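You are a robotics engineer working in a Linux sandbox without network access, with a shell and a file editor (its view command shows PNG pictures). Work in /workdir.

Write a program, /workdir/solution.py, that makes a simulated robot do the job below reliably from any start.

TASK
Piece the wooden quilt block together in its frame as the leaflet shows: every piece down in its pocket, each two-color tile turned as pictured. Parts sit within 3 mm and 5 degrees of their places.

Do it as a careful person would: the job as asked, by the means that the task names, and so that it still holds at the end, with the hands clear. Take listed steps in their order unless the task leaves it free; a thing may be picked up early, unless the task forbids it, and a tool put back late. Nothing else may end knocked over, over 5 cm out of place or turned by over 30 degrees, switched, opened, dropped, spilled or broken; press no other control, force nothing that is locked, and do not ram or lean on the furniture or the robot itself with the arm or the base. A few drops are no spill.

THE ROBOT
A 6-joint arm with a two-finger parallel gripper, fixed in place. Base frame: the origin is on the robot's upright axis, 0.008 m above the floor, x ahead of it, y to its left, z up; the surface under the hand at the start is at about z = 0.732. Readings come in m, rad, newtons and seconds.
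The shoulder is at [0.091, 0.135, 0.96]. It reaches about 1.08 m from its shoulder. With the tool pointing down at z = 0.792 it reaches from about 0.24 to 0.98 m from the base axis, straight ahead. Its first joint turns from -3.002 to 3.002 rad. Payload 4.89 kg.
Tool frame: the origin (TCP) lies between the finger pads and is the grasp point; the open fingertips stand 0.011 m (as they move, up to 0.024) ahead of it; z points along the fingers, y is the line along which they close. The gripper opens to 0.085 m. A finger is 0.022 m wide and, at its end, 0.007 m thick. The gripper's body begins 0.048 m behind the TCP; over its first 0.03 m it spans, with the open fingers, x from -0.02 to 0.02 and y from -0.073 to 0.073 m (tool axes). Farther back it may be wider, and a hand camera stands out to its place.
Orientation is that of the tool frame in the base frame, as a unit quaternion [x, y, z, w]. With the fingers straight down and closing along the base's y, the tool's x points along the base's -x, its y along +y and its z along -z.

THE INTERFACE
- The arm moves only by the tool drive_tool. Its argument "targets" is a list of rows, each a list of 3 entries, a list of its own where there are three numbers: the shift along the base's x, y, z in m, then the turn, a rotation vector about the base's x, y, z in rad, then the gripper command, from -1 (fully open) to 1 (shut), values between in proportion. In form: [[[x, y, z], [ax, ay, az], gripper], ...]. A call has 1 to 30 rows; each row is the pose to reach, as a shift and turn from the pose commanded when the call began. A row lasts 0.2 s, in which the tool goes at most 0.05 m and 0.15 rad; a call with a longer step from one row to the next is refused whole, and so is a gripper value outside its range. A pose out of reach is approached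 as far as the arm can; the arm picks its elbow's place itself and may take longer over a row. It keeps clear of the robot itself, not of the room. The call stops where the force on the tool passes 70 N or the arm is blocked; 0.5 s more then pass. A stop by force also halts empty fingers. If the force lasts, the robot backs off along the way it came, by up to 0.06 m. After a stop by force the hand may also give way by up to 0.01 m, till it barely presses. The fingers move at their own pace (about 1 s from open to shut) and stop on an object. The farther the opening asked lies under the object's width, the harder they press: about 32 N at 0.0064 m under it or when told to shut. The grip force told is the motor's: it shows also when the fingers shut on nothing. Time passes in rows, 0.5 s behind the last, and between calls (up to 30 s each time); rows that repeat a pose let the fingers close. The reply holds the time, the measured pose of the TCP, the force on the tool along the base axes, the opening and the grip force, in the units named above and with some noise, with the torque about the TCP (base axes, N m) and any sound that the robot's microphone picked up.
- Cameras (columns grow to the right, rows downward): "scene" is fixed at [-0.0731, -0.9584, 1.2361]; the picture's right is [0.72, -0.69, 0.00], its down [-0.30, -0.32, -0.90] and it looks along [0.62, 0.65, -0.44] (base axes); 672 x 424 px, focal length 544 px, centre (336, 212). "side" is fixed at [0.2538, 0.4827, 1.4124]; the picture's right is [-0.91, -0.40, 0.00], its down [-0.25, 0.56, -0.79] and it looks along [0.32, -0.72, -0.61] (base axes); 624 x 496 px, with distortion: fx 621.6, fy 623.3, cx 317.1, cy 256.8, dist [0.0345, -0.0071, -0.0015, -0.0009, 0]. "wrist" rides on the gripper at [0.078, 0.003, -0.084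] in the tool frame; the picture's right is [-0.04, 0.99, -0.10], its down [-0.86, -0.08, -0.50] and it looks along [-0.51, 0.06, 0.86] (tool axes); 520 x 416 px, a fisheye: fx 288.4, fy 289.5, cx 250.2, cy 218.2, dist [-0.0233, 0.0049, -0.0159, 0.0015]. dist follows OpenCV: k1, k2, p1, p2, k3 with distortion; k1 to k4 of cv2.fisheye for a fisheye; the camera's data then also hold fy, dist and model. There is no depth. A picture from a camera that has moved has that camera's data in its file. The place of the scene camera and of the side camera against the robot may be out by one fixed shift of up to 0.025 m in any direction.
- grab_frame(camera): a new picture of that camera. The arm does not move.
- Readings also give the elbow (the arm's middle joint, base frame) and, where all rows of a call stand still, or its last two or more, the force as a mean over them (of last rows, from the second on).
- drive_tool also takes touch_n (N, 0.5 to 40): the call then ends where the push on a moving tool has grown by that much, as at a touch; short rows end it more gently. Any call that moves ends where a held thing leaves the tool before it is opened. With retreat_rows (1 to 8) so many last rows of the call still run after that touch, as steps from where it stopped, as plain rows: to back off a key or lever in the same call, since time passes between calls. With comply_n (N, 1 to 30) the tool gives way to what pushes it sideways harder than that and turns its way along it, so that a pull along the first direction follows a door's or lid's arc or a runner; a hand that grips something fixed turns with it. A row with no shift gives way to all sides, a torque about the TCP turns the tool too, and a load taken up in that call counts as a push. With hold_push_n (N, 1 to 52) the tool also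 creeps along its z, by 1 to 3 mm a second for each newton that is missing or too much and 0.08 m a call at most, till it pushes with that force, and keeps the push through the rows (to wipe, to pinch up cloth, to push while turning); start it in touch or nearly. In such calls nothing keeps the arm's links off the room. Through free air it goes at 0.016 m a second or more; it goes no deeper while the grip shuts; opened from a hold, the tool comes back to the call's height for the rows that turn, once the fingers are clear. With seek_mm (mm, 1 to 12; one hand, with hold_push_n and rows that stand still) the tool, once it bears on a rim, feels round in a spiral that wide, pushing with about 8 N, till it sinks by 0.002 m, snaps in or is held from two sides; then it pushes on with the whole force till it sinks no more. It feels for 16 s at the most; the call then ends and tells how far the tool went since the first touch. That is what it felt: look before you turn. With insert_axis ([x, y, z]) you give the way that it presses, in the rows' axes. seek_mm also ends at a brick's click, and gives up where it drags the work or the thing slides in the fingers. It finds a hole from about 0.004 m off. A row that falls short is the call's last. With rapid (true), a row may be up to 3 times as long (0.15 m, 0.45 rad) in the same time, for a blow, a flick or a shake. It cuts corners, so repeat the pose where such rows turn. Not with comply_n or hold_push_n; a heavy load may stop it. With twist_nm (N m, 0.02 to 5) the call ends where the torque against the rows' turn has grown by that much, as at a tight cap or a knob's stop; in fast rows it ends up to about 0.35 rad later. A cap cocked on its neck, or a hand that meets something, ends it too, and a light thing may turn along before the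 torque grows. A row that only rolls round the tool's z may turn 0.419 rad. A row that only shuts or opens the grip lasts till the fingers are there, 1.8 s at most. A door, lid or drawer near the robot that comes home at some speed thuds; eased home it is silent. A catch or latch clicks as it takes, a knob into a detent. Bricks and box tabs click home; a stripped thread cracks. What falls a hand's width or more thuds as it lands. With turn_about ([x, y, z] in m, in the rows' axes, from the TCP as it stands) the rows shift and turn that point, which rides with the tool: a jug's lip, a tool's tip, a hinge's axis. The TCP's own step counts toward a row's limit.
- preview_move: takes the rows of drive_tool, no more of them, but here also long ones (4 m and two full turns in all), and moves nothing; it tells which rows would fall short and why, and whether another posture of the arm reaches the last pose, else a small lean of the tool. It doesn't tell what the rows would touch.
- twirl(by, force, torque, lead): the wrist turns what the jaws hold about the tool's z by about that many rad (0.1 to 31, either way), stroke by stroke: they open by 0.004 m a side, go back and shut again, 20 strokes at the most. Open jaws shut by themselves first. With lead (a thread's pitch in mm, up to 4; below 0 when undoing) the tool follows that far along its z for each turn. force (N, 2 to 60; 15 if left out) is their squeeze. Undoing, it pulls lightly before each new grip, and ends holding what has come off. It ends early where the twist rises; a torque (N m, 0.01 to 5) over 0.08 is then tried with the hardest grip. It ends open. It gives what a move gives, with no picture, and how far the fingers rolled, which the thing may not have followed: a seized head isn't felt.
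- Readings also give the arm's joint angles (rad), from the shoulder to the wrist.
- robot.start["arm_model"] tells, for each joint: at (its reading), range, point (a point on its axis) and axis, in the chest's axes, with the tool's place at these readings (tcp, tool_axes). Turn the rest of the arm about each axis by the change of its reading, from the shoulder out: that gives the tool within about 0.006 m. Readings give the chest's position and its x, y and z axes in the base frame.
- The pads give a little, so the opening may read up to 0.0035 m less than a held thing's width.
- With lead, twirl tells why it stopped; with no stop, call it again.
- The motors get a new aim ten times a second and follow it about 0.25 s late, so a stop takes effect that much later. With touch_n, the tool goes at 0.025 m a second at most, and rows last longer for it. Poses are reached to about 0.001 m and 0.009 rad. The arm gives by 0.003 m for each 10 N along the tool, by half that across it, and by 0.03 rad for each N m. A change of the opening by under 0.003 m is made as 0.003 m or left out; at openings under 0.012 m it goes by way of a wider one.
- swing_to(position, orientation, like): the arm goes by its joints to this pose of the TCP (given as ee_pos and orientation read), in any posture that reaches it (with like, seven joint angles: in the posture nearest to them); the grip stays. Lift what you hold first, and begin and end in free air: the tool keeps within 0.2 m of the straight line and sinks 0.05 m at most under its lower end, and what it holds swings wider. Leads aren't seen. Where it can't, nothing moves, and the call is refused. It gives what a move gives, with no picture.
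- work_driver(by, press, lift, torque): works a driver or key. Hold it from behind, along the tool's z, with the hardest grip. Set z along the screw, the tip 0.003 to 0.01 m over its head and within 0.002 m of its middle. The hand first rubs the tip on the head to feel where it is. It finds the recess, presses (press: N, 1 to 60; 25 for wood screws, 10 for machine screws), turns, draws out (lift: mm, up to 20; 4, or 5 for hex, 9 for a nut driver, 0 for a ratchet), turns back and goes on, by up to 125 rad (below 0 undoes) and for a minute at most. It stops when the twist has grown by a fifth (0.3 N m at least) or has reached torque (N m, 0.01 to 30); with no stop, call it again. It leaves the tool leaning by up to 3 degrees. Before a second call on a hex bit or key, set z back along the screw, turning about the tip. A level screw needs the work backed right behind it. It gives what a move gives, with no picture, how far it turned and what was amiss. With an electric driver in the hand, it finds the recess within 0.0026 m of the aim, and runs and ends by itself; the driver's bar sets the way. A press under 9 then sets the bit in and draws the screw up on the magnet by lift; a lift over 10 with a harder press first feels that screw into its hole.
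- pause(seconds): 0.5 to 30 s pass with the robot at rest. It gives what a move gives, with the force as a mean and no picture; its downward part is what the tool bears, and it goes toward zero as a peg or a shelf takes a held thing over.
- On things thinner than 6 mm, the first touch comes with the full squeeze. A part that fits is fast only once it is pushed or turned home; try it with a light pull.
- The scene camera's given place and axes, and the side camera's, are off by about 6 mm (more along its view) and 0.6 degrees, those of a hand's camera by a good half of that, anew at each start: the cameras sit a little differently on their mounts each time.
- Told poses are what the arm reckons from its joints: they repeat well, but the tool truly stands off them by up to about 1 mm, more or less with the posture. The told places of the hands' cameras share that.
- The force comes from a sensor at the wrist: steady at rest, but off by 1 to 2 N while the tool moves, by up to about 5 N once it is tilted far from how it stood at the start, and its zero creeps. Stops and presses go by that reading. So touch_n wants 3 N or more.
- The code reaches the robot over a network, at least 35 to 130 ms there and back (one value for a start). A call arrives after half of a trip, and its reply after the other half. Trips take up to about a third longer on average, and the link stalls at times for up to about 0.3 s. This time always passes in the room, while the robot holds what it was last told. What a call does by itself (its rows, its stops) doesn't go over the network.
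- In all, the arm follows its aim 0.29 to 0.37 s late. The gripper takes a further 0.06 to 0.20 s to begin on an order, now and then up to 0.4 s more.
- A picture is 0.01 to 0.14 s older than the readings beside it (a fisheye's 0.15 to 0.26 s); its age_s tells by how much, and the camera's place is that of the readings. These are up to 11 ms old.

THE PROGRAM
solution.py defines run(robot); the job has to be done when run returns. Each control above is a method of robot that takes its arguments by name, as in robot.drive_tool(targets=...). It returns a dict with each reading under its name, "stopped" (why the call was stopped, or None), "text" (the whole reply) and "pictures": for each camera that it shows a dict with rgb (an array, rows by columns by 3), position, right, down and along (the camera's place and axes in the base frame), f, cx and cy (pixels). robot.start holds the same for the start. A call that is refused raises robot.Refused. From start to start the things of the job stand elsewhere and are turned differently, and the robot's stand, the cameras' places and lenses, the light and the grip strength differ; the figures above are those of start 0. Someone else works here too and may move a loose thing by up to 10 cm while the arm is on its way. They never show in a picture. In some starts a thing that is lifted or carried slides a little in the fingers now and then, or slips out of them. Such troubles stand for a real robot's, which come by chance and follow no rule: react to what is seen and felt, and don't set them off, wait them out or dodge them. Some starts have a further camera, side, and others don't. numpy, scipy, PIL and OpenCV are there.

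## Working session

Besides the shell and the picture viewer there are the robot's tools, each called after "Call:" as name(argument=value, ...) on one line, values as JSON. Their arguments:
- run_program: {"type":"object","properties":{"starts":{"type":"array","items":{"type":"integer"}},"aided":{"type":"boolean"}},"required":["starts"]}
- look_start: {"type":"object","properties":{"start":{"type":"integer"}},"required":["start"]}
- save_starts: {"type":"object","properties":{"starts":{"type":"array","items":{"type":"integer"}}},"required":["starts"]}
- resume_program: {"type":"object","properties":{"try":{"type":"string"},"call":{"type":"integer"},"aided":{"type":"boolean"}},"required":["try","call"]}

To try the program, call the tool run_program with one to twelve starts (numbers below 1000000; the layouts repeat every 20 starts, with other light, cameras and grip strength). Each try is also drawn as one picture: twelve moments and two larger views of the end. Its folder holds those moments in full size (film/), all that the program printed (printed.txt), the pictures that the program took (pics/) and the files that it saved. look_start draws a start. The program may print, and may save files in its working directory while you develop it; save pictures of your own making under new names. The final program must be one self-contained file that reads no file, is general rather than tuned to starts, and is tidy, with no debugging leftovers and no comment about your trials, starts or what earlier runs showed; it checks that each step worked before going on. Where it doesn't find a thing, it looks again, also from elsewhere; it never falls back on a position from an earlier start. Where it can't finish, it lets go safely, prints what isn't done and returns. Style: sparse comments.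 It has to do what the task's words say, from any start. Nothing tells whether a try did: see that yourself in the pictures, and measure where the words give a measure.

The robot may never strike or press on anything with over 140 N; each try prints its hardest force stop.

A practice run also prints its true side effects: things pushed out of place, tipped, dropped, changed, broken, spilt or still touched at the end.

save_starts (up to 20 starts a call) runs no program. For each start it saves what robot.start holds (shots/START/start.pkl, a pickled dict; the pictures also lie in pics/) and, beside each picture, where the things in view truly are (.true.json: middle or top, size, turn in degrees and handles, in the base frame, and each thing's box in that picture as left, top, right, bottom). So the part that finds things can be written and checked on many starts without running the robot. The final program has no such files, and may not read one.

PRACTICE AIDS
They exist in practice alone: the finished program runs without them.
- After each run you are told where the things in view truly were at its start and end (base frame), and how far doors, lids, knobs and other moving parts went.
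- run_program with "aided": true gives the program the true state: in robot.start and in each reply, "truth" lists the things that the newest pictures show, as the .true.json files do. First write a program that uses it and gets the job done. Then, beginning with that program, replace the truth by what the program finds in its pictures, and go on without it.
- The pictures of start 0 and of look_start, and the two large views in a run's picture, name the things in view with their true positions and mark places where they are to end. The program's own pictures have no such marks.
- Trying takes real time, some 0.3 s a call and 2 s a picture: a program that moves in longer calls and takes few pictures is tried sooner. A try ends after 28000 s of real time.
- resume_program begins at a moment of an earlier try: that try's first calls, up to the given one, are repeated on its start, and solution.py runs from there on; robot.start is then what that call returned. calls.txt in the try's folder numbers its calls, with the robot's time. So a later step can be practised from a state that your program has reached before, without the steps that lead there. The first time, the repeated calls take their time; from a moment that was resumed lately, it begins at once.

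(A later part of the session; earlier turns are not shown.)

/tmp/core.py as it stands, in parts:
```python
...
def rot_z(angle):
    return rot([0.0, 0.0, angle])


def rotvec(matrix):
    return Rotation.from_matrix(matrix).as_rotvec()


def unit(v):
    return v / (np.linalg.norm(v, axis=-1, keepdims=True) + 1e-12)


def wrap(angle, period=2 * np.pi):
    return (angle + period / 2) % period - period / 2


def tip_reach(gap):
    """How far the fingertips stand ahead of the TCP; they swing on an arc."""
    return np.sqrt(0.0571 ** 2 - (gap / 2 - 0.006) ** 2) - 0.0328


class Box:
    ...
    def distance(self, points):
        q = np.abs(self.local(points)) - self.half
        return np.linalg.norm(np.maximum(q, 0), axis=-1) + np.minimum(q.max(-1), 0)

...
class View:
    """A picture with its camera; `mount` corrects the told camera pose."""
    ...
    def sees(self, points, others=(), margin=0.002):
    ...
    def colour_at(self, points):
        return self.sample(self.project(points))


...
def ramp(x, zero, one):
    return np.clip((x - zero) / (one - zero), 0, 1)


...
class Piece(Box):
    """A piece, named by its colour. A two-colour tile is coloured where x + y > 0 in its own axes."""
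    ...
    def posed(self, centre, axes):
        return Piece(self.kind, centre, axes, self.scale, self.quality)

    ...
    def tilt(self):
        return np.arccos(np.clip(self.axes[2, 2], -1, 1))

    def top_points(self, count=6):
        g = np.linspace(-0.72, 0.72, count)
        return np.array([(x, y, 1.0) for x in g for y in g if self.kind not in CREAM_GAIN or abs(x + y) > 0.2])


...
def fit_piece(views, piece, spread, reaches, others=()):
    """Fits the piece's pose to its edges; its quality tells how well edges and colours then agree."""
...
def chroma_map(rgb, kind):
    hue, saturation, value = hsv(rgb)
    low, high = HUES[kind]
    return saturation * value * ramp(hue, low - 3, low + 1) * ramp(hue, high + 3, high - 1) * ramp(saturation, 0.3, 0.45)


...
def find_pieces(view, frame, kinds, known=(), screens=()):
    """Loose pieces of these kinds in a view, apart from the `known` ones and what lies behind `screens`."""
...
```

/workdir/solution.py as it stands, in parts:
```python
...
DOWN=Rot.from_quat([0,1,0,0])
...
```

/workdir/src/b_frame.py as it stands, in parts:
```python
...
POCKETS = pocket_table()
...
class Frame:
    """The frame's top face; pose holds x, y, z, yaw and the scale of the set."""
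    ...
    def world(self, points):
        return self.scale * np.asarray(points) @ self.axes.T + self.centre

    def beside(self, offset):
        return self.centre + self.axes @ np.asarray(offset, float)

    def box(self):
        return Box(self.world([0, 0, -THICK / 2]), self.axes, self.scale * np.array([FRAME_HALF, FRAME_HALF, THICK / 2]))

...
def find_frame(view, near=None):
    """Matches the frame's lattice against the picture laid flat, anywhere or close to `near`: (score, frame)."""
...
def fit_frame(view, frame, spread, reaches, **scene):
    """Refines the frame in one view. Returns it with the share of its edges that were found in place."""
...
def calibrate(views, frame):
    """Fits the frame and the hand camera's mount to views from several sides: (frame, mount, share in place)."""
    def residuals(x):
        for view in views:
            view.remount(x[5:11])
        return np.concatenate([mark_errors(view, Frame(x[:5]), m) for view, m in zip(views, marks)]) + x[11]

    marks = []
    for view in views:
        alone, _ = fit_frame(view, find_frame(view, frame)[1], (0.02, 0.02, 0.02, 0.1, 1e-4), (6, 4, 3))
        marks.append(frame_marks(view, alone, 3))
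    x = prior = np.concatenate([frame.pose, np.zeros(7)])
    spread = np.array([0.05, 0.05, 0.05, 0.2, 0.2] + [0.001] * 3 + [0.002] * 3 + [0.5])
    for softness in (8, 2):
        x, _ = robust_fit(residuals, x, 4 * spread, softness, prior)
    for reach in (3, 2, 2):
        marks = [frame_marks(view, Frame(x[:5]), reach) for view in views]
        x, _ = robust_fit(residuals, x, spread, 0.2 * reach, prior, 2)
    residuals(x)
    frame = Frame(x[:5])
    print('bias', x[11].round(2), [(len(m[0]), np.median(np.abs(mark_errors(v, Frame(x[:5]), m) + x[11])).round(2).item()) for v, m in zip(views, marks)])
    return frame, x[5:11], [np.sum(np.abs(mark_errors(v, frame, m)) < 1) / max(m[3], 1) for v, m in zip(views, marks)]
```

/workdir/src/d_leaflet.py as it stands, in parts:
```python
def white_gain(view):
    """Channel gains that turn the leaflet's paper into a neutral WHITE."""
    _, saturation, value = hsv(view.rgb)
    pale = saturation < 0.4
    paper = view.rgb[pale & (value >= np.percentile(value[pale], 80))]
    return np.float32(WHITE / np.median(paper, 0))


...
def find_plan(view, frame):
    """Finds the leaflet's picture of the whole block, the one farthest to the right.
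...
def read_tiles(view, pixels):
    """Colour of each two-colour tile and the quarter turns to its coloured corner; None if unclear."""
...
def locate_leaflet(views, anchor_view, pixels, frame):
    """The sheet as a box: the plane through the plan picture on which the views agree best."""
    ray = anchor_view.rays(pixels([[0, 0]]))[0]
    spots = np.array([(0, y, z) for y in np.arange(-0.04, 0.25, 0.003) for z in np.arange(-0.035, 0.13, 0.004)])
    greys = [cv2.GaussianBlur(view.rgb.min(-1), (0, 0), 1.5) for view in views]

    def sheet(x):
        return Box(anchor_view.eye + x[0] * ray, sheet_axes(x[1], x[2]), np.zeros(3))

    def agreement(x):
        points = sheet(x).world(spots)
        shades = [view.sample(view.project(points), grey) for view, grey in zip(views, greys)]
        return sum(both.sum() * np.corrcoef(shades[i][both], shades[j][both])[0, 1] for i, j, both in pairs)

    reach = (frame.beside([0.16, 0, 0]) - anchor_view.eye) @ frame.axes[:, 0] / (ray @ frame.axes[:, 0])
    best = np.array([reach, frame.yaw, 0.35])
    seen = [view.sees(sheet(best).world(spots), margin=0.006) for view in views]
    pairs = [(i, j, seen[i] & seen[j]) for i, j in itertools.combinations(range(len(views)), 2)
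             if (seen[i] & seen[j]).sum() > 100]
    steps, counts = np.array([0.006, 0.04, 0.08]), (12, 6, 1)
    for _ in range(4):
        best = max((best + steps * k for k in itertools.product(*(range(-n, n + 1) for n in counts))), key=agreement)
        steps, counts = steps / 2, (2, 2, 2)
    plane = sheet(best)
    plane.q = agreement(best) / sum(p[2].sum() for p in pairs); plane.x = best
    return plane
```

View /tmp/a.png

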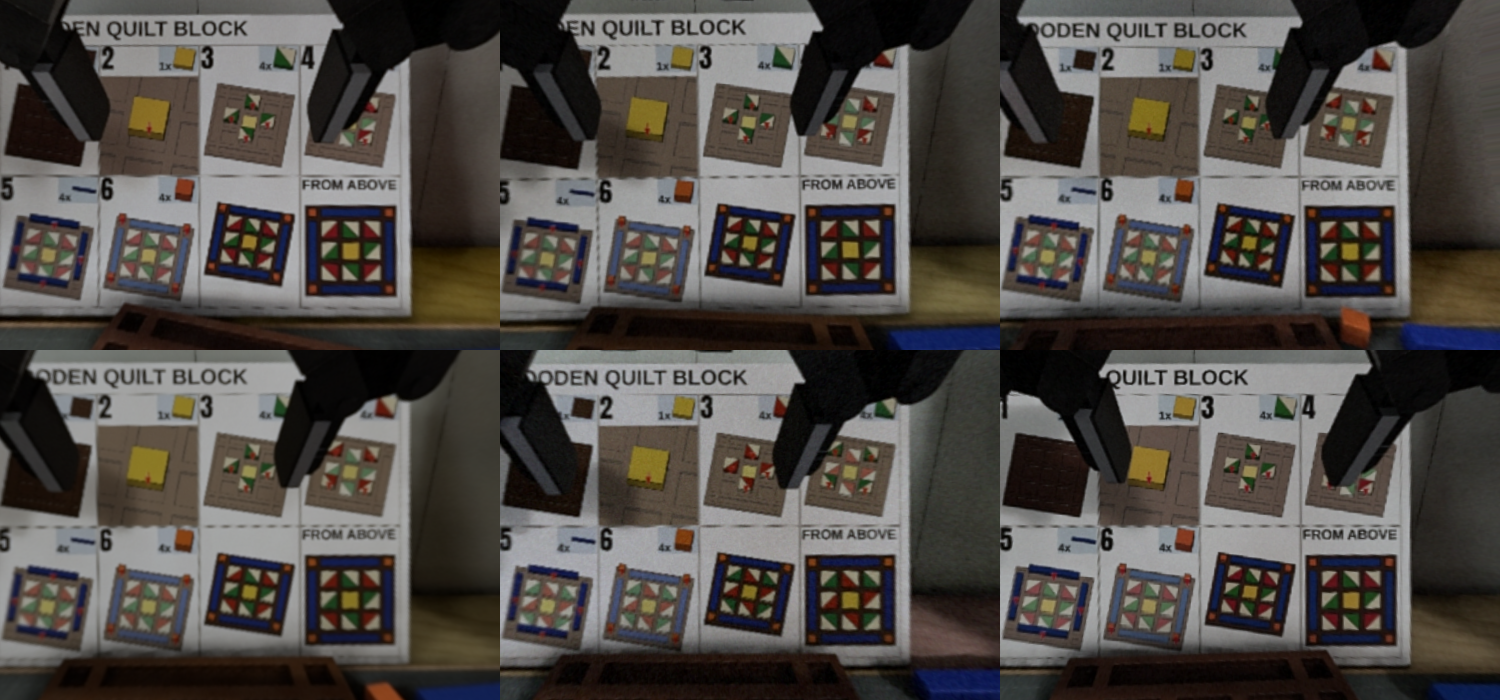

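```bash
cd /workdir; python - <<'E'
s=open('src/d_leaflet.py').read()
a=s.index('    plane = sheet(best)')
s='''# The leaflet is an A3 sheet; places on it are (left, up) from the middle of its "from above" picture.
SHEET_MIDDLE = (0.15, 0.085)
SHEET_HALF = (0.21, 0.149)
STEP_ICONS = [(0.166, 0.192), (0.065, 0.192), (-0.035, 0.192), (0.266, 0.060), (0.166, 0.061)]


'''+s[:a]+'''    return sheet(best), agreement(best) / max(sum(both.sum() for _, _, both in pairs), 1)


def read_order(views, sheet):
    """The kinds of pieces in the order of the leaflet's steps; None if an icon is unclear."""
    patch = np.array([(0, y, z) for y in np.linspace(-0.013, 0.013, 18) for z in np.linspace(-0.011, 0.011, 18)])
    votes = []
    for icon in STEP_ICONS:
        points = sheet.world(patch + (0, *icon))
        rgb = np.concatenate([view.colour_at(points)[view.sees(points)] for view in views] + [np.zeros((1, 3))])
        amount = {kind: np.maximum(chroma_map(rgb, kind) - 12, 0).sum() for kind in HUES}
        votes.append({kind: amount[kind] / (sum(amount.values()) + 50) for kind in HUES})
    order = max(itertools.permutations(HUES), key=lambda kinds: sum(v[k] for v, k in zip(votes, kinds)))
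    return list(order) if sum(v[k] > 0.5 for v, k in zip(votes, order)) >= 4 else None


'''
s=s.replace('"""The sheet as a box: the plane through the plan picture on which the views agree best."""','"""The plane through the plan picture on which the views agree best, and how well they agree."""')
open('src/d_leaflet.py','w').write(s)
s=open('src/b_frame.py').read()
s=''.join(l for l in s.splitlines(True) if "print('bias'" not in l)
open('src/b_frame.py','w').write(s)
E
cat > src/e_arm.py <<'E'
class Trouble(Exception):
    """A step did not work out."""


def pointing(yaw, lean=(0.0, 0.0, 0.0)):
    return rot(lean) @ rot_z(yaw) @ DOWN


def yaw_and_lean(axes):
    across = np.cross(UP, -axes[:, 2])
    lean = unit(across) * np.arctan2(np.linalg.norm(across), -axes[2, 2])
    upright = rot(-lean) @ axes @ DOWN
    return np.arctan2(upright[1, 0], upright[0, 0]), lean


def between(start, end, stride=0.045):
    """Poses from start to end, a row apart. The yaw never wraps, which keeps the wrist within its range."""
    (yaw0, lean0), (yaw1, lean1) = yaw_and_lean(start[1]), yaw_and_lean(end[1])
    turn = np.hypot(yaw1 - yaw0, np.linalg.norm(lean1 - lean0))
    count = int(np.ceil(max(np.linalg.norm(end[0] - start[0]) / stride, turn / 0.125, 1)))
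    return [(start[0] + t * (end[0] - start[0]), pointing(yaw0 + t * (yaw1 - yaw0), lean0 + t * (lean1 - lean0)))
            for t in np.arange(1, count + 1) / count]


def surface_points(box, step=0.005):
    lines = [np.linspace(-h, h, int(np.ceil(2 * h / step)) + 1) for h in box.half]
    points = np.array(list(itertools.product(*lines)))
    return box.world(points[(np.abs(points) > box.half - 1e-9).any(1)])


class Arm:
    def __init__(self, robot):
        self.robot = robot
        self.grip = -1.0
        self.mount = np.zeros(6)
        self.gain = np.ones(3, np.float32)
        self.read(robot.start)
        camera = View(robot.start["pictures"]["wrist"])
        self.camera = (camera.eye - 0.015 * camera.axes[:, 2] - self.position) @ self.axes

    def read(self, reply):
        self.position = np.array(reply["ee_pos"], float)
        self.axes = Rotation.from_quat(reply["orientation"]).as_matrix()
        self.gap = float(np.clip(reply["finger_gap"], 0, MAX_GAP))
        self.force = np.array(reply["force"], float)

    @property
    def pose(self):
        return self.position, self.axes

    def follow(self, poses, **options):
        """Drives through the poses, one to a row. Returns why it was stopped, if it was."""
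        for first in range(0, len(poses), 22):
            rows = [[(p - self.position).tolist(), rotvec(axes @ self.axes.T).tolist(), self.grip]
                    for p, axes in poses[first:first + 22]]
            if np.linalg.norm(rows[0][0]) > 0.05 or np.linalg.norm(rows[0][1]) > 0.15:
                return "fell short"
            reply = self.robot.drive_tool(targets=rows, **options)
            self.read(reply)
            if reply["stopped"]:
                return reply["stopped"]
        return None

    def move(self, *waypoints):
        """Goes through free air and comes to rest, so that a picture may follow."""
        poses = [self.pose]
        for waypoint in waypoints:
            poses += between(poses[-1], waypoint)
        stopped = self.follow(poses[1:] + poses[-1:] * 2)
        if stopped or np.linalg.norm(self.position - poses[-1][0]) > 0.006:
            raise Trouble(f"a move ended early ({stopped or 'out of reach'})")

    def feel(self, position, axes, force, stride=0.004):
        """Goes there slowly, stopping at a touch. Tells whether it was stopped."""
        poses = between(self.pose, (position, axes), stride)
        return bool(self.follow(poses + poses[-1:] * 2, touch_n=force))

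    def set_gap(self, gap):
        self.grip = float(np.clip(1 - 2 * gap / MAX_GAP, -1, 1))
        self.follow([self.pose] * 3)

    def look(self):
        view = View(self.robot.grab_frame(camera="wrist")["pictures"]["wrist"], self.mount, (*self.pose, self.gap))
        view.rgb = view.rgb * self.gain
        return view

    def hand_points(self, gap):
        """Points on the skin of the fingertips and of the rest of the hand, in the tool's axes."""
        tip, inner = tip_reach(gap), gap / 2
        tips = [surface_points(Box((0, side * (inner + 0.0035), tip - 0.009), np.eye(3), (0.011, 0.0035, 0.009)), 0.004)
                for side in (-1, 1)]
        outline = np.array([(0.011, inner + 0.008, tip - 0.018), (0.011, inner + 0.015, tip - 0.024),
                            (0.012, inner + 0.017, tip - 0.038), (0.014, inner + 0.031, tip - 0.047),
                            (0.014, 0.063 + 0.1 * gap, -0.062), (0.014, 0.065 + 0.06 * gap, -0.072),
                            (0.014, 0.060 + 0.1 * gap, -0.085)])
        line = np.concatenate([np.linspace(a, b, 4) for a, b in zip(outline, outline[1:])])
        body = [line * [x, y, 1] for x in (-1, 0, 1) for y in (-1, 1)]
        ring = np.array([(np.cos(a), np.sin(a), 0) for a in np.arange(16) * np.pi / 8])
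        body += [ring * radius - UP * back for radius, back in ((0.038, 0.07), (0.04, 0.11), (0.042, 0.16), (0.055, 0.22))]
        ball = unit(np.array([p for p in itertools.product((-1, 0, 1), repeat=3) if any(p)]))
        return np.concatenate(tips), np.concatenate(body + [self.camera + 0.033 * ball])


def wrist_allows(position, axes):
    yaw, lean = yaw_and_lean(axes)
    x, y = position[0] - 0.06, position[1]
    first_joint = np.arctan2(y, x) - np.arcsin(min(0.134 / np.hypot(x, y), 1))
    return abs(yaw) < 2.4 and abs(yaw - first_joint) < 2.8 and np.linalg.norm(lean) < 0.9


E
cat > src/f_job.py <<'E'
TRAVEL = 0.075
GRIP_DEPTH = 0.010
SYMMETRY = {"yellow": (0, 1, 2, 3), "orange": (0, 1, 2, 3), "blue": (0, 2), "red": (0,), "green": (0,)}
NAMES = {"yellow": "yellow tile", "red": "red tile", "green": "green tile", "blue": "strip", "orange": "corner block"}


def note(*a):
    pass


class Grasp:
    """A way to take a piece: the tool's pose, the opening to come down with, and the piece in the tool's axes."""

    def __init__(self, piece, turns, offset, spare):
        self.axes = piece.axes @ rot_z(turns * np.pi / 2) @ DOWN
        self.width = 2 * piece.half[1 - turns % 2]
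        self.opening = self.width + 2 * spare
        self.position = piece.world([offset, 0, piece.half[2] - GRIP_DEPTH * piece.scale + tip_reach(self.width)])
        self.held = in_hand(piece, self.position, self.axes)

    def back(self, distance):
        return self.position - distance * self.axes[:, 2], self.axes


def in_hand(piece, position, axes):
    return piece.posed((piece.centre - position) @ axes, axes.T @ piece.axes)


def in_room(held, position, axes):
    return held.posed(position + axes @ held.centre, axes @ held.axes)


def pose_for(held, centre, axes):
    """The tool's pose that brings the held piece to this one."""
    tool = axes @ held.axes.T
    return centre - tool @ held.centre, tool


class Job:
    def __init__(self, robot):
        self.robot = robot
        self.arm = Arm(robot)
        self.frame = self.leaflet = self.held = self.bounds = None
        self.plan, self.order = {}, []
        self.filled, self.loose, self.failures = set(), [], []

    # Getting to know the scene

    def locate_frame(self):
        height = max(self.arm.position[2], BENCH_Z + 0.27)
        fixed = [name for name in self.robot.start["pictures"] if name != "wrist"]
        guesses = sorted((find_frame(View(self.robot.start["pictures"][name])) for name in fixed), key=lambda g: -g[0])
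        spots = [frame.centre[:2] - (0.1, 0) for score, frame in guesses if score > 0.7]
        for x, y in spots + [(0.42, y) for y in (0.0, -0.3, 0.25)]:
            self.arm.move((np.array([np.clip(x, 0.36, 0.56), np.clip(y, -0.4, 0.3), height]), DOWN))
            view = self.arm.look()
            score, frame = find_frame(view)
            frame, share = fit_frame(view, find_frame(view, frame)[1], (0.02, 0.02, 1e-4, 0.1, 0.1), (5, 3, 2))
            note('frame', score, share, frame.pose)
            if score > 1.2 and share > 0.6:
                self.frame = frame
                return view
        raise Trouble("the frame is not to be seen")

    def look_from(self, offset, yaw=0.0, lean=(0.0, 0.0, 0.0)):
        self.travel(self.frame.beside(offset), self.frame.axes @ pointing(yaw, lean))
        return self.arm.look()

    def calibrate_camera(self, overview):
        views = [overview, self.look_from((-0.04, 0, 0.13))]
        self.frame = calibrate(views, self.frame)[0]
        views += [self.look_from((-0.01, 0, 0.09), 1.4), self.look_from((0, -0.04, 0.09), 0, (0.42, 0, 0)),
                  self.look_from((0, 0, 0.055)), self.look_from((0, 0.04, 0.09), 0, (-0.42, 0, 0)),
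                  self.look_from((-0.01, 0, 0.09), -1.4)]
        self.frame, self.arm.mount, shares = calibrate(views, self.frame)
        note('calibrated', self.frame.pose, self.arm.mount, np.array(shares))
        if np.median(shares) < 0.6:
            raise Trouble("the hand camera's views of the frame do not agree")
        return views

    def read_leaflet(self, views):
        """Reads the pattern until two pictures agree, then the sheet's place and the order of the steps."""
        readings = []
        for offset in ((-0.01, -0.02, 0.2), (0.02, -0.12, 0.15), (-0.01, -0.1, 0.22), (-0.01, 0.06, 0.22),
                       (0.01, -0.17, 0.17), (0.0, 0.12, 0.16)):
            view = self.look_from(offset, 0, (0, -0.7, 0))
            views.append(view)
            if not readings:
                self.arm.gain = white_gain(view)
                for earlier in views:
                    earlier.rgb = earlier.rgb * self.arm.gain
            pixels = find_plan(view, self.frame)
            tiles = pixels and read_tiles(view, pixels)
            readings.append(tiles)
            note('leaflet', tiles and ''.join(a[0] + str(b) for a, b in tiles.values()))
            if tiles and readings.count(tiles) > 1:
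                sheet, agreement = locate_leaflet([views[2]] + views[6:], view, pixels, self.frame)
                self.order = read_order(views[7:], sheet) if agreement > 0.6 else None
                note('sheet', (sheet.centre - self.frame.centre) @ self.frame.axes, agreement, self.order)
                if self.order:
                    break
        else:
            raise Trouble("the leaflet cannot be read")
        self.leaflet = Box(sheet.world((0.03, *SHEET_MIDDLE)), sheet.axes, (0.03, *SHEET_HALF))
        for (i, j), (_, half) in POCKETS.items():
            plain = "yellow" if i == j == 0 else "orange" if i * j else "blue"
            self.plan[i, j] = tiles.get((i, j), (plain, int(half[1] > half[0])))

    def seats(self):
        return [self.frame.seat(key) for key in self.filled]

    def missing(self, kind):
        return [key for key in self.plan if self.plan[key][0] == kind and key not in self.filled]

    def unaccounted(self, kind):
        return len(self.missing(kind)) - sum(p.kind == kind and p.quality > 0.72 for p in self.loose)

    def observe(self, view):
        """Brings the list of loose pieces up to date with this view. Returns those that it shows."""
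        shown, kept = [], []
        for piece in self.loose:
            others = [p for p in self.loose if p is not piece] + self.seats() + [self.leaflet]
            steep = unit(view.eye - piece.centre)[2] > 0.68
            if not steep or view.sees(piece.world(piece.top_points() * piece.half * [1.4, 1.4, 1]), others).mean() < 0.9:
                kept.append(piece)
                continue
            again = fit_piece([view], piece, (0.01, 0.01, 0.003, 0.03, 0.03, 0.1), (5, 3, 2), others)
            if again.quality > 0.88:
                shown.append(again)
        kinds = [k for k in HUES if len(self.missing(k)) > sum(p.kind == k and p.quality > 0.8 for p in shown + kept)]
        found = find_pieces(view, self.frame, kinds, shown + self.seats(), [self.leaflet])
        for piece in found:
            twin = next((p for p in kept if p.kind == piece.kind and p.distance(piece.centre) < 0.006), None)
            if twin is None or piece.quality > twin.quality:
                kept = [p for p in kept if p is not twin]
                shown.append(piece)
        self.loose = [p for kind in HUES for p in sorted((p for p in shown + kept if p.kind == kind),
                                                        key=lambda p: -p.quality)[:len(self.missing(kind))]]
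        return [p for p in shown if p in self.loose]

    def survey(self, kinds):
        """Looks over the bench, from more and more places, until all pieces of these kinds are found."""
        spots = [(-0.05, -0.24, 0.18), (-0.05, 0.0, 0.2), (-0.05, 0.22, 0.18), (-0.07, 0.36, 0.18), (0.04, 0.32, 0.17),
                 (-0.13, 0.2, 0.17), (-0.13, -0.1, 0.17), (-0.09, -0.34, 0.18), (0.03, -0.33, 0.17), (0.02, -0.17, 0.14),
                 (0.0, 0.0, 0.13), (0.02, 0.17, 0.14)]
        for offset in spots:
            try:
                self.observe(self.look_from(offset, -self.frame.yaw))
            except Trouble as e:
                note('survey', e)
                continue
            note('survey', offset, {k: self.unaccounted(k) for k in kinds})
            if all(self.unaccounted(kind) <= 0 for kind in kinds):
                break
        note('loose', ' '.join('%s%.2f' % (p.kind[0], p.quality) for p in self.loose))
        if self.bounds is None:
            ways = np.array([np.cross(self.leaflet.axes[:, 1], UP), self.leaflet.axes[:, 1], -self.leaflet.axes[:, 1]])
            corners = np.concatenate([box.corners() for box in self.loose + [self.frame.box()]])
            self.bounds = ways, (corners @ ways.T).max(0)

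    def track_frame(self, view, others=(), near=None):
        """Measures the frame anew in this view, and searches for it if it has been moved."""
        scene = dict(filled=self.filled, others=list(others) + self.loose)
        frame, share = fit_frame(view, self.frame, (0.003, 0.003, 0.0005, 0.02, 1e-5), (6, 3, 2), **scene)
        if share < 0.55:
            raise Trouble("the frame is not where it was")
        note('  frame', 1000 * (frame.pose - self.frame.pose)[:4], share)
        self.frame = frame

    def refind_frame(self):
        for offset in ((-0.05, 0, 0.2), (-0.09, 0.1, 0.22), (-0.09, -0.1, 0.22)):
            view = self.look_from(offset, -self.frame.yaw)
            for search in (False, True):
                guess = self.frame
                if search:
                    rough = find_frame(view)[1]
                    rough = find_frame(view, Frame([*rough.centre[:2], guess.top, rough.yaw, guess.scale]))[1]
                    yaw = guess.yaw + wrap(rough.yaw - guess.yaw, np.pi / 2)
                    guess = Frame([*rough.centre[:2], guess.top, yaw, guess.scale])
                frame, share = fit_frame(view, guess, (0.01, 0.01, 1e-4, 0.05, 1e-5), (6, 4, 3, 2), filled=self.filled)
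                note('refind', search, share, frame.pose)
                if share > 0.6:
                    self.frame = frame
                    return view
        raise Trouble("the frame is not to be seen")

    # Planning

    def leaflet_room(self, points, poses):
        return min(self.leaflet.distance(position + points @ axes.T).min() for position, axes in poses)

    def travel(self, position, axes):
        """Goes to a pose above the work, keeping off the leaflet."""
        start, end = self.arm.pose, (position, axes)
        if self.leaflet is None:
            return self.arm.move(end)
        points = np.concatenate([*self.arm.hand_points(self.arm.gap)] + ([surface_points(self.held)] if self.held else []))
        wanted = min(0.02, self.leaflet_room(points, [start, end]) - 0.001)
        ahead = np.cross(self.leaflet.axes[:, 1], UP)
        foot = (self.leaflet.corners() @ ahead).min()
        routes = [[end]] + [[(p - ahead * max(p @ ahead - foot + room, 0), a) for p, a in (start, end)] + [end]
                            for room in (0.08, 0.11, 0.15)]
        for route in routes:
            poses = [pose for a, b in zip([start] + route, route) for pose in between(a, b, 0.01)]
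            if self.leaflet_room(points, poses) >= wanted:
                break
        return self.arm.move(*route)

    def rise(self):
        height = self.frame.top + TRAVEL - self.arm.position[2]
        if height > 0.002:
            back = -self.arm.axes[:, 2]
            self.arm.move((self.arm.position + back * height / back[2], self.arm.axes))

    def placement(self, held, keys):
        """The best way to put the held piece into one of these pockets: (cost, key, quarter turns, lean)."""
        _, body = self.arm.hand_points(2 * np.abs(held.axes[1]) @ held.half + 0.006)
        options = []
        for key, extra in itertools.product(keys, SYMMETRY[held.kind]):
            turns, seat = self.plan[key][1] + extra, self.frame.seat(key)
            for lean in np.radians((0, 2, 4, 6, 8, 10, 12)):
                pose = pose_for(held, seat.centre, self.frame.axes @ rot([0, -lean, 0]) @ rot_z(turns * np.pi / 2))
                if not wrist_allows(*pose):
                    break
                if self.leaflet_room(body, [pose]) > 0.003:
                    options.append((4 * lean + 0.1 * abs(yaw_and_lean(pose[1])[0]) - 0.02 * key[0], key, turns, lean))
                    break
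        return min(options, default=None)

    def open_pockets(self, kind, piece=None):
        return [key for key in self.missing(kind) if not self.lying_on(key, piece)]

    def lying_on(self, key, but=None):
        return [p for p in self.loose if p is not but and p.centre[2] > self.frame.top - 0.005
                and self.frame.seat(key).distance(surface_points(p)).min() < 0.011]

    def grasps(self, piece):
        """Ways to take the piece, the cheapest first, as (cost, grasp)."""
        near = [box for box in self.loose + self.seats() if box is not piece and box.distance(piece.centre) < 0.13]
        near.append(self.frame.box())
        pockets = self.open_pockets(piece.kind, piece)
        strip = piece.kind == "blue"
        ways, limits = self.bounds
        limits = np.maximum(limits, (piece.corners() @ ways.T).max(0))
        offsets = (0, -0.012, 0.012, -0.025, 0.025, -0.04, 0.04) if strip else (0,)
        options = []
        for turns, offset in itertools.product((0, 2) if strip else range(4), offsets):
            best = None
            for spare in (0.007, 0.005, 0.0035, 0.0025, 0.0017):
                grasp = Grasp(piece, turns, offset, spare)
                tips, body = self.arm.hand_points(grasp.opening)
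                points = grasp.position + np.concatenate([tips, body]) @ grasp.axes.T
                room = min(spare, min(box.distance(points).min() for box in near))
                if best is None or room > best[0]:
                    best = room, grasp, points
                if room >= spare:
                    break
            room, grasp, points = best
            if not wrist_allows(grasp.position, grasp.axes):
                continue
            placement = self.placement(grasp.held, pockets)
            overhang = ((points @ ways.T).max(0) - limits).max()
            grasp.risk = (1.5 * ramp(room, 0.004, 0.001) + 1000 * max(0.001 - room, 0) + 12 * abs(offset)
                          + 500 * max(0.008 - self.leaflet.distance(points).min(), 0) + 50 * max(overhang - 0.025, 0))
            failed = sum(np.linalg.norm(p - grasp.position) < 0.01 and a[:, 1] @ grasp.axes[:, 1] > 0.9
                         for p, a in self.failures)
            grasp.room = room
            options.append((grasp.risk + 1.5 * failed + 0.1 * yaw_and_lean(grasp.axes)[0] ** 2
                            + (placement[0] if placement else 2.0), grasp))
        return sorted(options, key=lambda option: option[0])

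    def choose(self, kind):
        """The next piece to take: whatever lies on the frame, else the one with the fewest easy grasps."""
        strays = [p for key in self.missing(kind) for p in self.lying_on(key)]
        if strays:
            return max(strays, key=lambda p: p.centre[2])
        if self.unaccounted(kind) >= len(self.missing(kind)):
            self.survey([kind])

        def rank(piece):
            options = self.grasps(piece)
            if not options:
                return np.inf
            return 3 * (piece.quality <= 0.72) + max(options[0][0], 0.6) + 0.1 * sum(g.risk < 0.3 for _, g in options)
        piece = min((p for p in self.loose if p.kind == kind), key=rank, default=None)
        if piece is None:
            raise Trouble(f"no {NAMES[kind]} is to be seen")
        return piece

    # Handling

    def best_grasp(self, piece):
        options = self.grasps(piece)
        if not options:
            raise Trouble(f"the {NAMES[piece.kind]} cannot be taken")
        return options[0][1]

    def pick(self, piece):
        arm = self.arm
        grasp = self.best_grasp(piece)
        yaw = yaw_and_lean(grasp.axes)[0]
        arm.grip = -0.7
        self.travel(np.append(piece.centre[:2], max(self.frame.top, piece.centre[2]) + TRAVEL + 0.01), pointing(yaw))
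        first = arm.look()
        shown = [p for p in self.observe(first) if p.kind == piece.kind]
        again = min(shown, key=lambda p: np.linalg.norm(p.centre - piece.centre), default=None)
        note('pick', piece.kind, piece.centre, piece.quality, again and 1000 * (again.centre - piece.centre), again and again.quality)
        if again is None or np.linalg.norm(again.centre - piece.centre) > 0.02:
            self.loose = [p for p in self.loose if p is not piece]
            raise Trouble(f"the {NAMES[piece.kind]} is not where it was")
        piece, grasp = again, self.best_grasp(again)
        arm.grip = float(1 - 2 * grasp.opening / MAX_GAP)
        self.travel(*grasp.back(0.06))
        self.failures.append((grasp.position, grasp.axes))
        if arm.feel(*grasp.back(0.028), 6):
            raise Trouble("the hand met something above the piece")
        others = [p for p in self.loose if p is not piece] + self.seats()
        exact = fit_piece([first, arm.look()], piece, (0.005, 0.005, 0.005, 0.04, 0.04, 0.1), (7, 5, 3, 2, 2), others)
        note('  exact', 1000 * (exact.centre - piece.centre), 'z', 1000 * (exact.centre[2] + exact.half[2] - self.frame.top), 'tilt', np.degrees(exact.tilt()), exact.quality, 'yaw', np.degrees(yaw_and_lean(grasp.axes)[0]), 'risk', grasp.risk, 'room', grasp.room * 1000)
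        if exact.quality < 0.5:
            raise Trouble(f"the {NAMES[piece.kind]} looks different from close by")
        self.loose[self.loose.index(piece)] = exact
        grasp = min((g for _, g in self.grasps(exact)), default=grasp,
                    key=lambda g: np.linalg.norm(g.position - grasp.position) + np.linalg.norm(g.axes - grasp.axes))
        if arm.feel(*grasp.back(0.016), 6) or arm.feel(*grasp.back(0), 5, 0.003):
            raise Trouble("the fingers met something beside the piece")
        arm.set_gap(0)
        note('  gap', 1000 * arm.gap, 1000 * grasp.width, 'off', 1000 * (arm.position - grasp.position), arm.force)
        if not -0.005 < arm.gap - grasp.width < 0.003:
            arm.set_gap(grasp.opening)
            raise Trouble(f"the fingers did not close on the {NAMES[piece.kind]}")
        self.failures.pop()
        self.loose.remove(exact)
        self.held = in_hand(exact, *arm.pose)
        self.held.centre[1] = 0
        self.rise()

    def holding(self):
        return self.held is not None and self.arm.gap > 2 * self.held.half.min() - 0.006

    def track_held(self, view, others=()):
        """Measures how the piece sits in the fingers now; it can slide or swing, but only between the pads."""
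        across = np.abs(self.held.axes[1]) > 0.7
        spread = np.concatenate([np.where(across, 0.0005, 0.004), np.where(across, 0.05, 0.005)])
        best = fit_piece([view], in_room(self.held, *self.arm.pose), spread, (6, 4, 3, 2, 2), others)
        for x, z, swing in itertools.product((0, -0.006, 0.006, -0.012, 0.012), (0, 0.006), (0, -0.15, 0.15, -0.35, 0.35)):
            if best.quality > 0.8:
                break
            pads = tip_reach(self.arm.gap) * UP - 0.005 * UP
            turn = rot([0, swing, 0])
            guess = self.held.posed(pads + turn @ (self.held.centre + (x, 0, z) - pads), turn @ self.held.axes)
            fit = fit_piece([view], in_room(guess, *self.arm.pose), spread, (9, 6, 4, 3, 2, 2), others)
            best = fit if fit.quality > best.quality + 0.03 else best
        held = in_hand(best, *self.arm.pose)
        note('  held', 1000 * (held.centre - self.held.centre), np.degrees(rotvec(held.axes @ self.held.axes.T)), best.quality)
        if best.quality < 0.45:
            raise Trouble(f"the {NAMES[best.kind]} cannot be made out in the fingers")
        self.held = held
        return best

    def measure(self):
        """Frame and held piece from one picture, so that the camera's own errors cancel between them."""
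        view = self.arm.look()
        piece = self.track_held(view, self.seats())
        self.track_frame(view, [Box(piece.centre, piece.axes, piece.half + 0.001)])
        return piece

    def place(self, key, turns, lean):
        arm = self.arm
        depth = POCKET_DEPTH * self.frame.scale

        def pose_at(height, shift=(0, 0, 0)):
            axes = self.frame.axes @ rot([0, -lean, 0]) @ rot_z(turns * np.pi / 2)
            sole = self.frame.world(np.append(POCKETS[key][0], 0)) + shift + UP * height
            sole += UP * np.sin(lean) * self.frame.seat(key).half[0]
            return pose_for(self.held, sole + axes[:, 2] * self.held.half[2], axes)

        note('place', key, turns, np.degrees(lean), np.degrees(yaw_and_lean(pose_at(0)[1])[0]))
        self.travel(*pose_at(0.035))
        self.measure()
        nudges = [(0, 0), (0, 0), (1, 0), (-1, 0), (0, 1), (0, -1), (2, 0), (-2, 0), (1, 1), (-1, -1), (1, -1), (-1, 1)]
        arm.move(pose_at(0.02))
        for nudge in nudges:
            shift = 0.0006 * arm.axes[:, :2] @ nudge
            for _ in range(4):
                arm.feel(*pose_at(0.003, shift), 5)
                self.measure()
                miss = in_room(self.held, *pose_at(0.003, shift)).corners() - in_room(self.held, *arm.pose).corners()
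                note('  miss', 1000 * miss.mean(0), 1000 * np.abs(miss).max(0))
                if np.abs(miss[:, :2]).max() < 0.0004 and np.abs(miss[:, 2]).max() < 0.0015:
                    break
            goal = pose_at(-depth, shift)
            stop = arm.feel(goal[0] - 0.0012 * UP, goal[1], 4, 0.0012)
            short = arm.position[2] - goal[0][2]
            note('  insert', nudge, stop, 1000 * (arm.position - goal[0]), arm.force)
            if short < 0.002:
                piece = self.track_held(arm.look(), self.seats() + [self.frame.box()])
                high = piece.world(np.c_[SQUARE, -np.ones(4)] * piece.half)[:, 2].max() - self.frame.top
                note('  high', 1000 * high)
                if high < -0.002:
                    return self.release()
            arm.move((arm.position + UP * max(depth + 0.003 - short, 0.002), arm.axes))
        raise Trouble(f"the {NAMES[self.held.kind]} does not go into its pocket")

    def release(self):
        piece = in_room(self.held, *self.arm.pose)
        self.arm.set_gap(2 * np.abs(self.held.axes[1]) @ self.held.half + 0.006)
        self.held = None
        self.rise()
        return piece

    def seated(self, view, key):
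        """Whether the view shows the right piece down in this pocket and turned right; None if it is hidden."""
        kind, turns = self.plan[key]
        wanted = Piece(kind, self.frame.seat(key).centre, self.frame.axes @ rot_z(turns * np.pi / 2), self.frame.scale)
        others = [self.frame.seat(k) for k in self.filled if k != key] + [self.frame.box()]
        if view.sees(wanted.world(wanted.top_points() * wanted.half), others).mean() < 0.8:
            return None
        piece = fit_piece([view], wanted, (0.001, 0.001, 0.003, 0.03, 0.03, 0.03), (5, 3, 2), others)
        off = np.abs(piece.corners() - wanted.corners()).max()
        note('  seated', key, 1000 * (piece.centre - wanted.centre), np.degrees(rotvec(piece.axes @ wanted.axes.T)), 1000 * off, piece.quality)
        return piece.quality > 0.6 and off < 0.003

    def set_aside(self):
        """Puts the held piece down on a free spot beside the frame."""
        frame, held = self.frame, self.held
        spots = [frame.beside((x, side * y, 0)) for x in (-0.08, -0.04, 0, 0.04) for side in (-1, 1)
                 for y in np.arange(0.17, 0.31, 0.02)]
        level = rot_z(frame.yaw) @ DOWN @ np.round(held.axes)
        outline = surface_points(held.posed(-UP * held.half[2], level))

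        def room(spot):
            return min(0.04, *(box.distance(spot + outline).min() for box in self.loose + [frame.box(), self.leaflet]))
        spot = max(spots, key=lambda s: room(s) - 0.02 * np.linalg.norm(s - self.arm.position))
        position, axes = pose_for(held, spot - UP * held.half[2], level)
        note('set aside', spot, room(spot))
        self.rise()
        self.travel(position + UP * 0.065, axes)
        if not self.arm.feel(position + UP * 0.006, axes, 4):
            self.arm.feel(position - UP * 0.012, axes, 4, 0.0015)
        self.loose.append(self.release())

    def step(self, kind):
        if self.held is None:
            self.pick(self.choose(kind))
        placement = self.placement(self.held, self.open_pockets(kind)) if self.held.kind == kind else None
        if placement is None:
            return self.set_aside()
        key = placement[1]
        self.place(*placement[1:])
        self.arm.grip = -0.7
        centre = self.frame.seat(key).centre
        self.travel(np.append(centre[:2], self.frame.top + TRAVEL + 0.01), self.arm.axes) if False else None
        view = self.arm.look()
        self.track_frame(view, [self.frame.seat(key)])
        if not self.seated(view, key):
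            raise Trouble(f"the {NAMES[kind]} does not sit right")
        self.filled.add(key)

    def inspect(self):
        """Checks every pocket from above and notes which ones hold the right piece, properly seated."""
        verdicts = {key: [] for key in self.plan}
        for offset in ((-0.04, 0, 0.12), (0.04, -0.04, 0.12), (0.04, 0.04, 0.12)):
            view = self.look_from(offset)
            self.track_frame(view)
            for key in self.plan:
                verdicts[key].append(self.seated(view, key))
        self.filled = {key for key, votes in verdicts.items() if votes.count(True) >= max(votes.count(False), 1)}
        self.loose = [p for p in self.loose if all(seat.distance(p.centre) > 0 for seat in self.seats())]

    def recover(self):
        """Gets clear after a step went wrong, and finds out how things lie now."""
        self.arm.follow([self.arm.pose] * 4)
        lost = self.held is not None and not self.holding()
        if lost:
            self.held = None
        self.rise()
        if self.held is None:
            self.arm.grip = -1.0
            self.travel(self.arm.position * [1, 1, 0] + (-0.03, 0, self.frame.top + 0.16), DOWN)
            self.observe(self.arm.look())
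        self.refind_frame()
        if self.held is None:
            self.inspect()
            if any(self.unaccounted(kind) > 0 for kind in HUES):
                self.survey(HUES)

    def assemble(self):
        self.read_leaflet(self.calibrate_camera(self.locate_frame()))
        self.survey(HUES)
        setbacks = 0
        for _ in range(5 * len(POCKETS)):
            kind = next((kind for kind in self.order if self.missing(kind)), None)
            try:
                if kind is None:
                    self.inspect()
                    if len(self.filled) == len(POCKETS):
                        return
                else:
                    self.step(kind)
                    setbacks = 0
            except Trouble as trouble:
                print(f"Trying again: {trouble}")
                note('TROUBLE', trouble)
                setbacks += 1
                if setbacks > 6:
                    raise
                self.recover()
                if self.held is not None and setbacks % 2 == 0:
                    self.set_aside()
        raise Trouble("too many attempts")


def run(robot):
    job = Job(robot)
    try:
        job.assemble()
        print("The quilt block is complete.")
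    except (Trouble, robot.Refused) as trouble:
        print(f"Not done: {trouble}")
E
cat > src/z_dev.py <<'E'


import pickle, time, traceback
np.set_printoptions(precision=3, suppress=True, linewidth=200)
_LOG = []
_CALLS = []
_T = [0, 0]
def note(*a):
    f = lambda x: '%.2f' % x if isinstance(x, (float, np.floating)) else np.array2string(x, precision=2 if np.abs(x).max() > 1.5 else 3) if isinstance(x, np.ndarray) else str(x)
    with open('notes.txt', 'a') as fh:
        fh.write('%4.0f c%d v%d ' % (_T[0], _T[1], len(_LOG) - 1) + ' '.join(map(f, a)) + '\n')
_run = run
_JOB = []
_init = Job.__init__
def _init2(self, robot):
    _JOB.append(self); _init(self, robot)
Job.__init__ = _init2
class _Spy:
    def __init__(self, r):
        self.r = r; self.start = r.start; self.Refused = r.Refused; self.last = r.start
    def drive_tool(self, **k):
        o = self.r.drive_tool(**k); self.last = o; _T[0] = o['clock']; _T[1] += 1
        _CALLS.append((_T[1], k, {a: b for a, b in o.items() if a not in ('pictures', 'truth')}))
        extra = [l for l in o['text'].split('\n') if 'sound' in l or 'heard' in l or 'thud' in l]
        if o['stopped'] or extra: note('    stop:', o['stopped'], extra, o['force'])
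        return o
    def grab_frame(self, camera):
        o = self.r.grab_frame(camera=camera); _T[1] += 1
        j = _JOB[-1]; d = lambda p: p and (p.kind, p.centre, p.axes, p.scale, p.quality)
        _LOG.append(dict(pic=o['pictures'][camera], truth=o.get('truth'), hand=(*j.arm.pose, j.arm.gap), mount=j.arm.mount, gain=j.arm.gain,
                         frame=j.frame and j.frame.pose, held=d(j.held), loose=[d(p) for p in j.loose], filled=set(j.filled), plan=dict(j.plan),
                         leaflet=j.leaflet and (j.leaflet.centre, j.leaflet.axes, j.leaflet.half)))
        return o
def run(robot):
    t = time.time()
    try:
        _run(_Spy(robot))
    except Exception:
        note('CRASH', traceback.format_exc()); raise
    finally:
        note('END', len(_JOB[-1].filled), 'real', time.time() - t, 'cpu', time.process_time())
        pickle.dump((_LOG, _CALLS), open('log.pkl', 'wb'))
E
cat > build.sh <<'E'
cat src/[a-z]_*.py > solution.py && python -m py_compile solution.py
E
sh build.sh
```

```text
(no output)
```

Call:
run_program(starts=[1], aided=true)

```text
start 1: the program ran to its end; ended at 816 s after 656 calls; force stops 0; side effects: none; picture: runs/005_start1/film.png
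truly, at the start (base frame, m): quilt frame middle [0.588, -0.167, 0.751], turned -93.0 degrees; yellow middle tile middle [0.583, 0.0, 0.751], turned -58.0 degrees; red and cream tile middle [0.696, 0.083, 0.751], turned -150.0 degrees; green and cream tile middle [0.735, 0.212, 0.751], turned -130.0 degrees; blue border strip middle [0.491, -0.441, 0.751], turned 98.0 degrees; orange corner block middle [0.498, -0.31, 0.751], turned 85.0 degrees; red and cream tile middle [0.627, 0.066, 0.751], turned -11.0 degrees; green and cream tile middle [0.427, 0.088, 0.751], turned 138.0 degrees; blue border strip middle [0.559, -0.493, 0.751], turned 117.0 degrees; orange corner block middle [0.428, -0.406, 0.751], turned -101.0 degrees; red and cream tile middle [0.56, 0.214, 0.751], turned -39.0 degrees; green and cream tile middle [0.687, -0.005, 0.751], turned -174.0 degrees; blue border strip middle [0.61, -0.45, 0.751], turned 91.0 degrees; orange corner block middle [0.609, -0.329, 0.751], turned -78.0 degrees; red and cream tile middle [0.421, -0.136, 0.751], turned -122.0 degrees; green and cream tile middle [0.506, 0.096, 0.751], turned -156.0 degrees
truly, at the end (base frame, m): quilt frame middle [0.588, -0.167, 0.751], turned -93.0 degrees; yellow middle tile middle [0.588, -0.168, 0.762], turned -93.0 degrees; red and cream tile middle [0.584, -0.223, 0.762], turned 177.0 degrees; green and cream tile middle [0.529, -0.22, 0.762], turned 177.0 degrees; blue border strip middle [0.491, -0.441, 0.751], turned 98.0 degrees; orange corner block middle [0.498, -0.31, 0.751], turned 85.0 degrees; red and cream tile middle [0.592, -0.111, 0.762], turned -3.0 degrees; green and cream tile middle [0.11, -0.138, 0.067], turned -128.0 degrees; blue border strip middle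 [0.559, -0.493, 0.751], turned 117.0 degrees; orange corner block middle [0.428, -0.406, 0.751], turned -101.0 degrees; red and cream tile middle [0.643, -0.17, 0.762], turned -93.0 degrees; green and cream tile middle [0.641, -0.227, 0.762], turned -94.0 degrees; blue border strip middle [0.61, -0.45, 0.751], turned 91.0 degrees; orange corner block middle [0.609, -0.329, 0.751], turned -78.0 degrees; red and cream tile middle [0.531, -0.164, 0.762], turned 87.0 degrees; green and cream tile middle [0.535, -0.108, 0.762], turned 87.0 degrees
Trying again: a move ended early (stopped in row 4: the held thing left the tool; the commanded pose is now the measured one)
Trying again: no green tile is to be seen
Trying again: no green tile is to be seen
Trying again: no green tile is to be seen
Trying again: no green tile is to be seen
Trying again: no green tile is to be seen
Trying again: no green tile is to be seen
Not done: no green tile is to be seen
```

```bash
cd /workdir; grep -v survey runs/005_start1/notes.txt | cut -c1-170 | head -42; echo ...; grep -B6 -A3 -m1 "left the tool" runs/005_start1/notes.txt | cut -c1-200; grep -h "insert" runs/005_start1/notes.txt; grep -i thud runs/005_start1/notes.txt; tail -1 runs/005_start1/notes.txt
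```

```text
   4 c2 v0 frame 2.26 0.88 [ 0.585 -0.17   0.761 -0.058  0.947]
  23 c14 v6 calibrated [ 0.587 -0.167  0.759 -0.051  0.967] [-0.     0.001 -0.007 -0.004  0.008 -0.004] [0.895 1.    0.991 0.995 1.    0.995 1.   ]
  28 c16 v7 leaflet g0r3g3r0r2g1r1g2
  32 c18 v8 leaflet g0r3g3r0r2g1r1g2
  32 c18 v8 sheet [ 0.156 -0.151  0.041] 0.99 None
  37 c20 v9 leaflet g0r3g3r0r2g1r1g2
  37 c20 v9 sheet [ 0.156 -0.152  0.04 ] 0.99 ['yellow', 'red', 'green', 'blue', 'orange']
  54 c28 v13 loose r1.00 r1.00 r1.00 r0.88 g1.00 g1.00 g0.96 g0.82 y1.00 b1.00 b1.00 b0.99 b0.92 o1.00 o1.00 o1.00 o0.83
  57 c30 v14 pick yellow [ 0.583 -0.     0.75 ] 1.00 [ 0.152  0.596 -1.329] 1.00
  62 c33 v15   exact [ 0.014 -0.108  0.065] z -0.62 tilt 0.90 1.00 yaw 31.91 risk 0.00 room 7.00
  68 c36 v15   gap 42.40 42.57 off [0.023 0.359 0.274] [-0.4  0.3  3.8]
  70 c37 v15 place (0, 0) 0 0.00 -3.31
  72 c39 v16   held [-0.692 -0.151 -0.149] [ 0.01  2.67 -0.03] 0.94
  72 c39 v16   frame [0.136 0.159 0.517 1.096] 0.98
  75 c42 v17   held [ 0.057  0.089 -0.057] [-0.075  0.086  0.063] 0.98
  75 c42 v17   frame [-0.235  0.053  0.04  -0.581] 1.00
  75 c42 v17   miss [-0.168  0.105  0.524] [0.354 0.243 0.787]
  78 c43 v17   insert (0, 0) False [ 0.461 -0.191 -0.807] [0.2 0.  1. ]
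  78 c44 v18   held [-0.021  0.114 -0.003] [-0.04   0.101 -0.071] 1.00
  78 c44 v18   high -6.47
  81 c47 v19   frame [-0.075 -0.054  0.05  -0.405] 1.00
  81 c47 v19   seated (0, 0) [-0.881  0.31  -0.797] [ 0.342  0.323 -0.24 ] 1.04 1.00
  84 c49 v20 pick red [0.56  0.213 0.749] 1.00 [ 0.407 -0.021  0.123] 0.98
  89 c52 v21   exact [ 0.174  0.294 -0.768] z -2.05 tilt 1.61 0.95 yaw 50.57 risk 0.00 room 7.00
  95 c55 v21   gap 42.40 42.57 off [ 0.101  0.58  -0.399] [-0.1  0.   0.5]
  96 c56 v21 place (1, 0) 1 0.00 -2.79
  99 c58 v22   held [-0.515  0.158 -0.54 ] [-0.08  2.47  0.13] 0.82
  99 c58 v22   frame [ 0.046  0.005 -0.243  0.114] 1.00
 103 c61 v23   held [ 0.268  0.041 -0.565] [-0.022  0.234  0.017] 0.86
 103 c61 v23   frame [ 0.063 -0.162 -0.029  0.13 ] 0.98
 103 c61 v23   miss [ 0.012 -1.084  0.344] [0.125 1.174 0.614]
 104 c63 v24   held [ 0.228 -0.327 -0.186] [-0.023  0.028 -0.139] 0.82
 104 c63 v24   frame [-0.258 -0.029  0.076  0.264] 0.99
 104 c63 v24   miss [ 0.425  0.441 -0.658] [0.688 0.673 0.767]
 106 c65 v25   held [ 0.398 -0.112 -0.027] [-0.022  0.413 -0.121] 0.95
 106 c65 v25   frame [ 0.068 -0.139 -0.137 -0.372] 0.98
 106 c65 v25   miss [0.457 0.52  0.192] [0.519 0.597 0.254]
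 107 c67 v26   held [ 0.213  0.013 -0.6  ] [ 0.011  0.191 -0.174] 0.95
 107 c67 v26   frame [-0.263 -0.082  0.331  0.432] 0.99
 107 c67 v26   miss [-0.225 -0.146  0.235] [0.329 0.224 0.37 ]
 110 c68 v26   insert (0, 0) False [ 0.115  0.209 -0.53 ] [ 0.1 -0.2  1.8]
 110 c69 v27   held [ 0.236 -0.122  0.223] [-0.11 -1.8   0.08] 1.00
...
 379 c290 v105   high -6.70
 382 c293 v106   frame [ 0.031 -0.221 -0.257 -0.631] 1.00
 382 c293 v106   seated (-1, 1) [ 0.28  0.21 -1.67] [-0.634  0.228 -0.038] 1.98 1.00
 387 c295 v107 pick green [0.427 0.088 0.75 ] 0.99 [ 0.361  0.473 -0.354] 1.00
 392 c298 v108   exact [-0.035  0.148 -0.11 ] z -0.78 tilt 1.15 1.00 yaw 47.54 risk 0.00 room 7.00
 398 c301 v108   gap 42.40 42.57 off [ 0.352 -0.233  0.351] [-0.2 -0.8  0.7]
 399 c302 v108     stop: stopped in row 4: the held thing left the tool; the commanded pose is now the measured one [] [0.5, -0.4, -0.3]
 399 c302 v108 TROUBLE a move ended early (stopped in row 4: the held thing left the tool; the commanded pose is now the measured one)
 401 c303 v108     stop: None ['heard: thud'] [0.0, -0.4, -0.2]
 406 c307 v110 refind False 0.90 [ 0.588 -0.168  0.759 -0.051  0.967]
  78 c43 v17   insert (0, 0) False [ 0.461 -0.191 -0.807] [0.2 0.  1. ]
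 110 c68 v26   insert (0, 0) False [ 0.115  0.209 -0.53 ] [ 0.1 -0.2  1.8]
 139 c89 v33   insert (0, 0) False [ 0.143 -0.016 -1.406] [ 0.5 -0.2  0.4]
 168 c112 v41   insert (0, 0) True [-0.204 -0.101 -0.275] [ 0.1 -0.8  1.1]
 201 c136 v49   insert (0, 0) True [0.56 0.03 3.75] [-0.3 -0.3  0.7]
 210 c146 v53   insert (0, 0) True [ 0.53 -0.34  4.13] [ 0.  -0.1  0.6]
 216 c152 v55   insert (1, 0) True [0.42 0.38 4.6 ] [ 0.  -0.8  0.5]
 225 c162 v59   insert (-1, 0) True [ 0.66 -0.05  3.89] [ 0.3 -0.6  0.1]
 234 c172 v63   insert (0, 1) True [-0.16 -0.32  3.85] [-0.4 -0.1  0.1]
 242 c178 v65   insert (0, -1) False [-0.165 -0.388 -1.125] [0.4 0.  0. ]
 275 c203 v74   insert (0, 0) True [ 0.76 -0.34  4.07] [-0.2 -0.2  0.2]
 284 c213 v78   insert (0, 0) True [ 0.07 -0.48  4.3 ] [ 1.  -0.3  1.1]
 289 c217 v79   insert (1, 0) True [-0.14  0.29  4.61] [ 0.8 -0.3  0.9]
 299 c227 v83   insert (-1, 0) False [ 0.7   -0.257 -1.375] [ 0.1 -0.5  0.8]
 326 c246 v89   insert (0, 0) True [0.56 0.44 2.8 ] [ 0.3  0.1 -0.2]
 331 c250 v90   insert (0, 0) True [0.23 0.23 3.36] [ 0.1 -0.1  0.6]
 340 c260 v94   insert (1, 0) True [0.48 0.15 4.16] [-0.2 -0.3  0.6]
 345 c264 v95   insert (-1, 0) False [ 0.243  0.114 -1.412] [ 0.8 -0.1  0.4]
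 379 c289 v104   insert (0, 0) False [ 0.179 -0.273 -0.803] [-0.1 -1.3  0.5]
 401 c303 v108     stop: None ['heard: thud'] [0.0, -0.4, -0.2]
 816 c656 v282 END 8 real 1001.45 cpu 73.79
```

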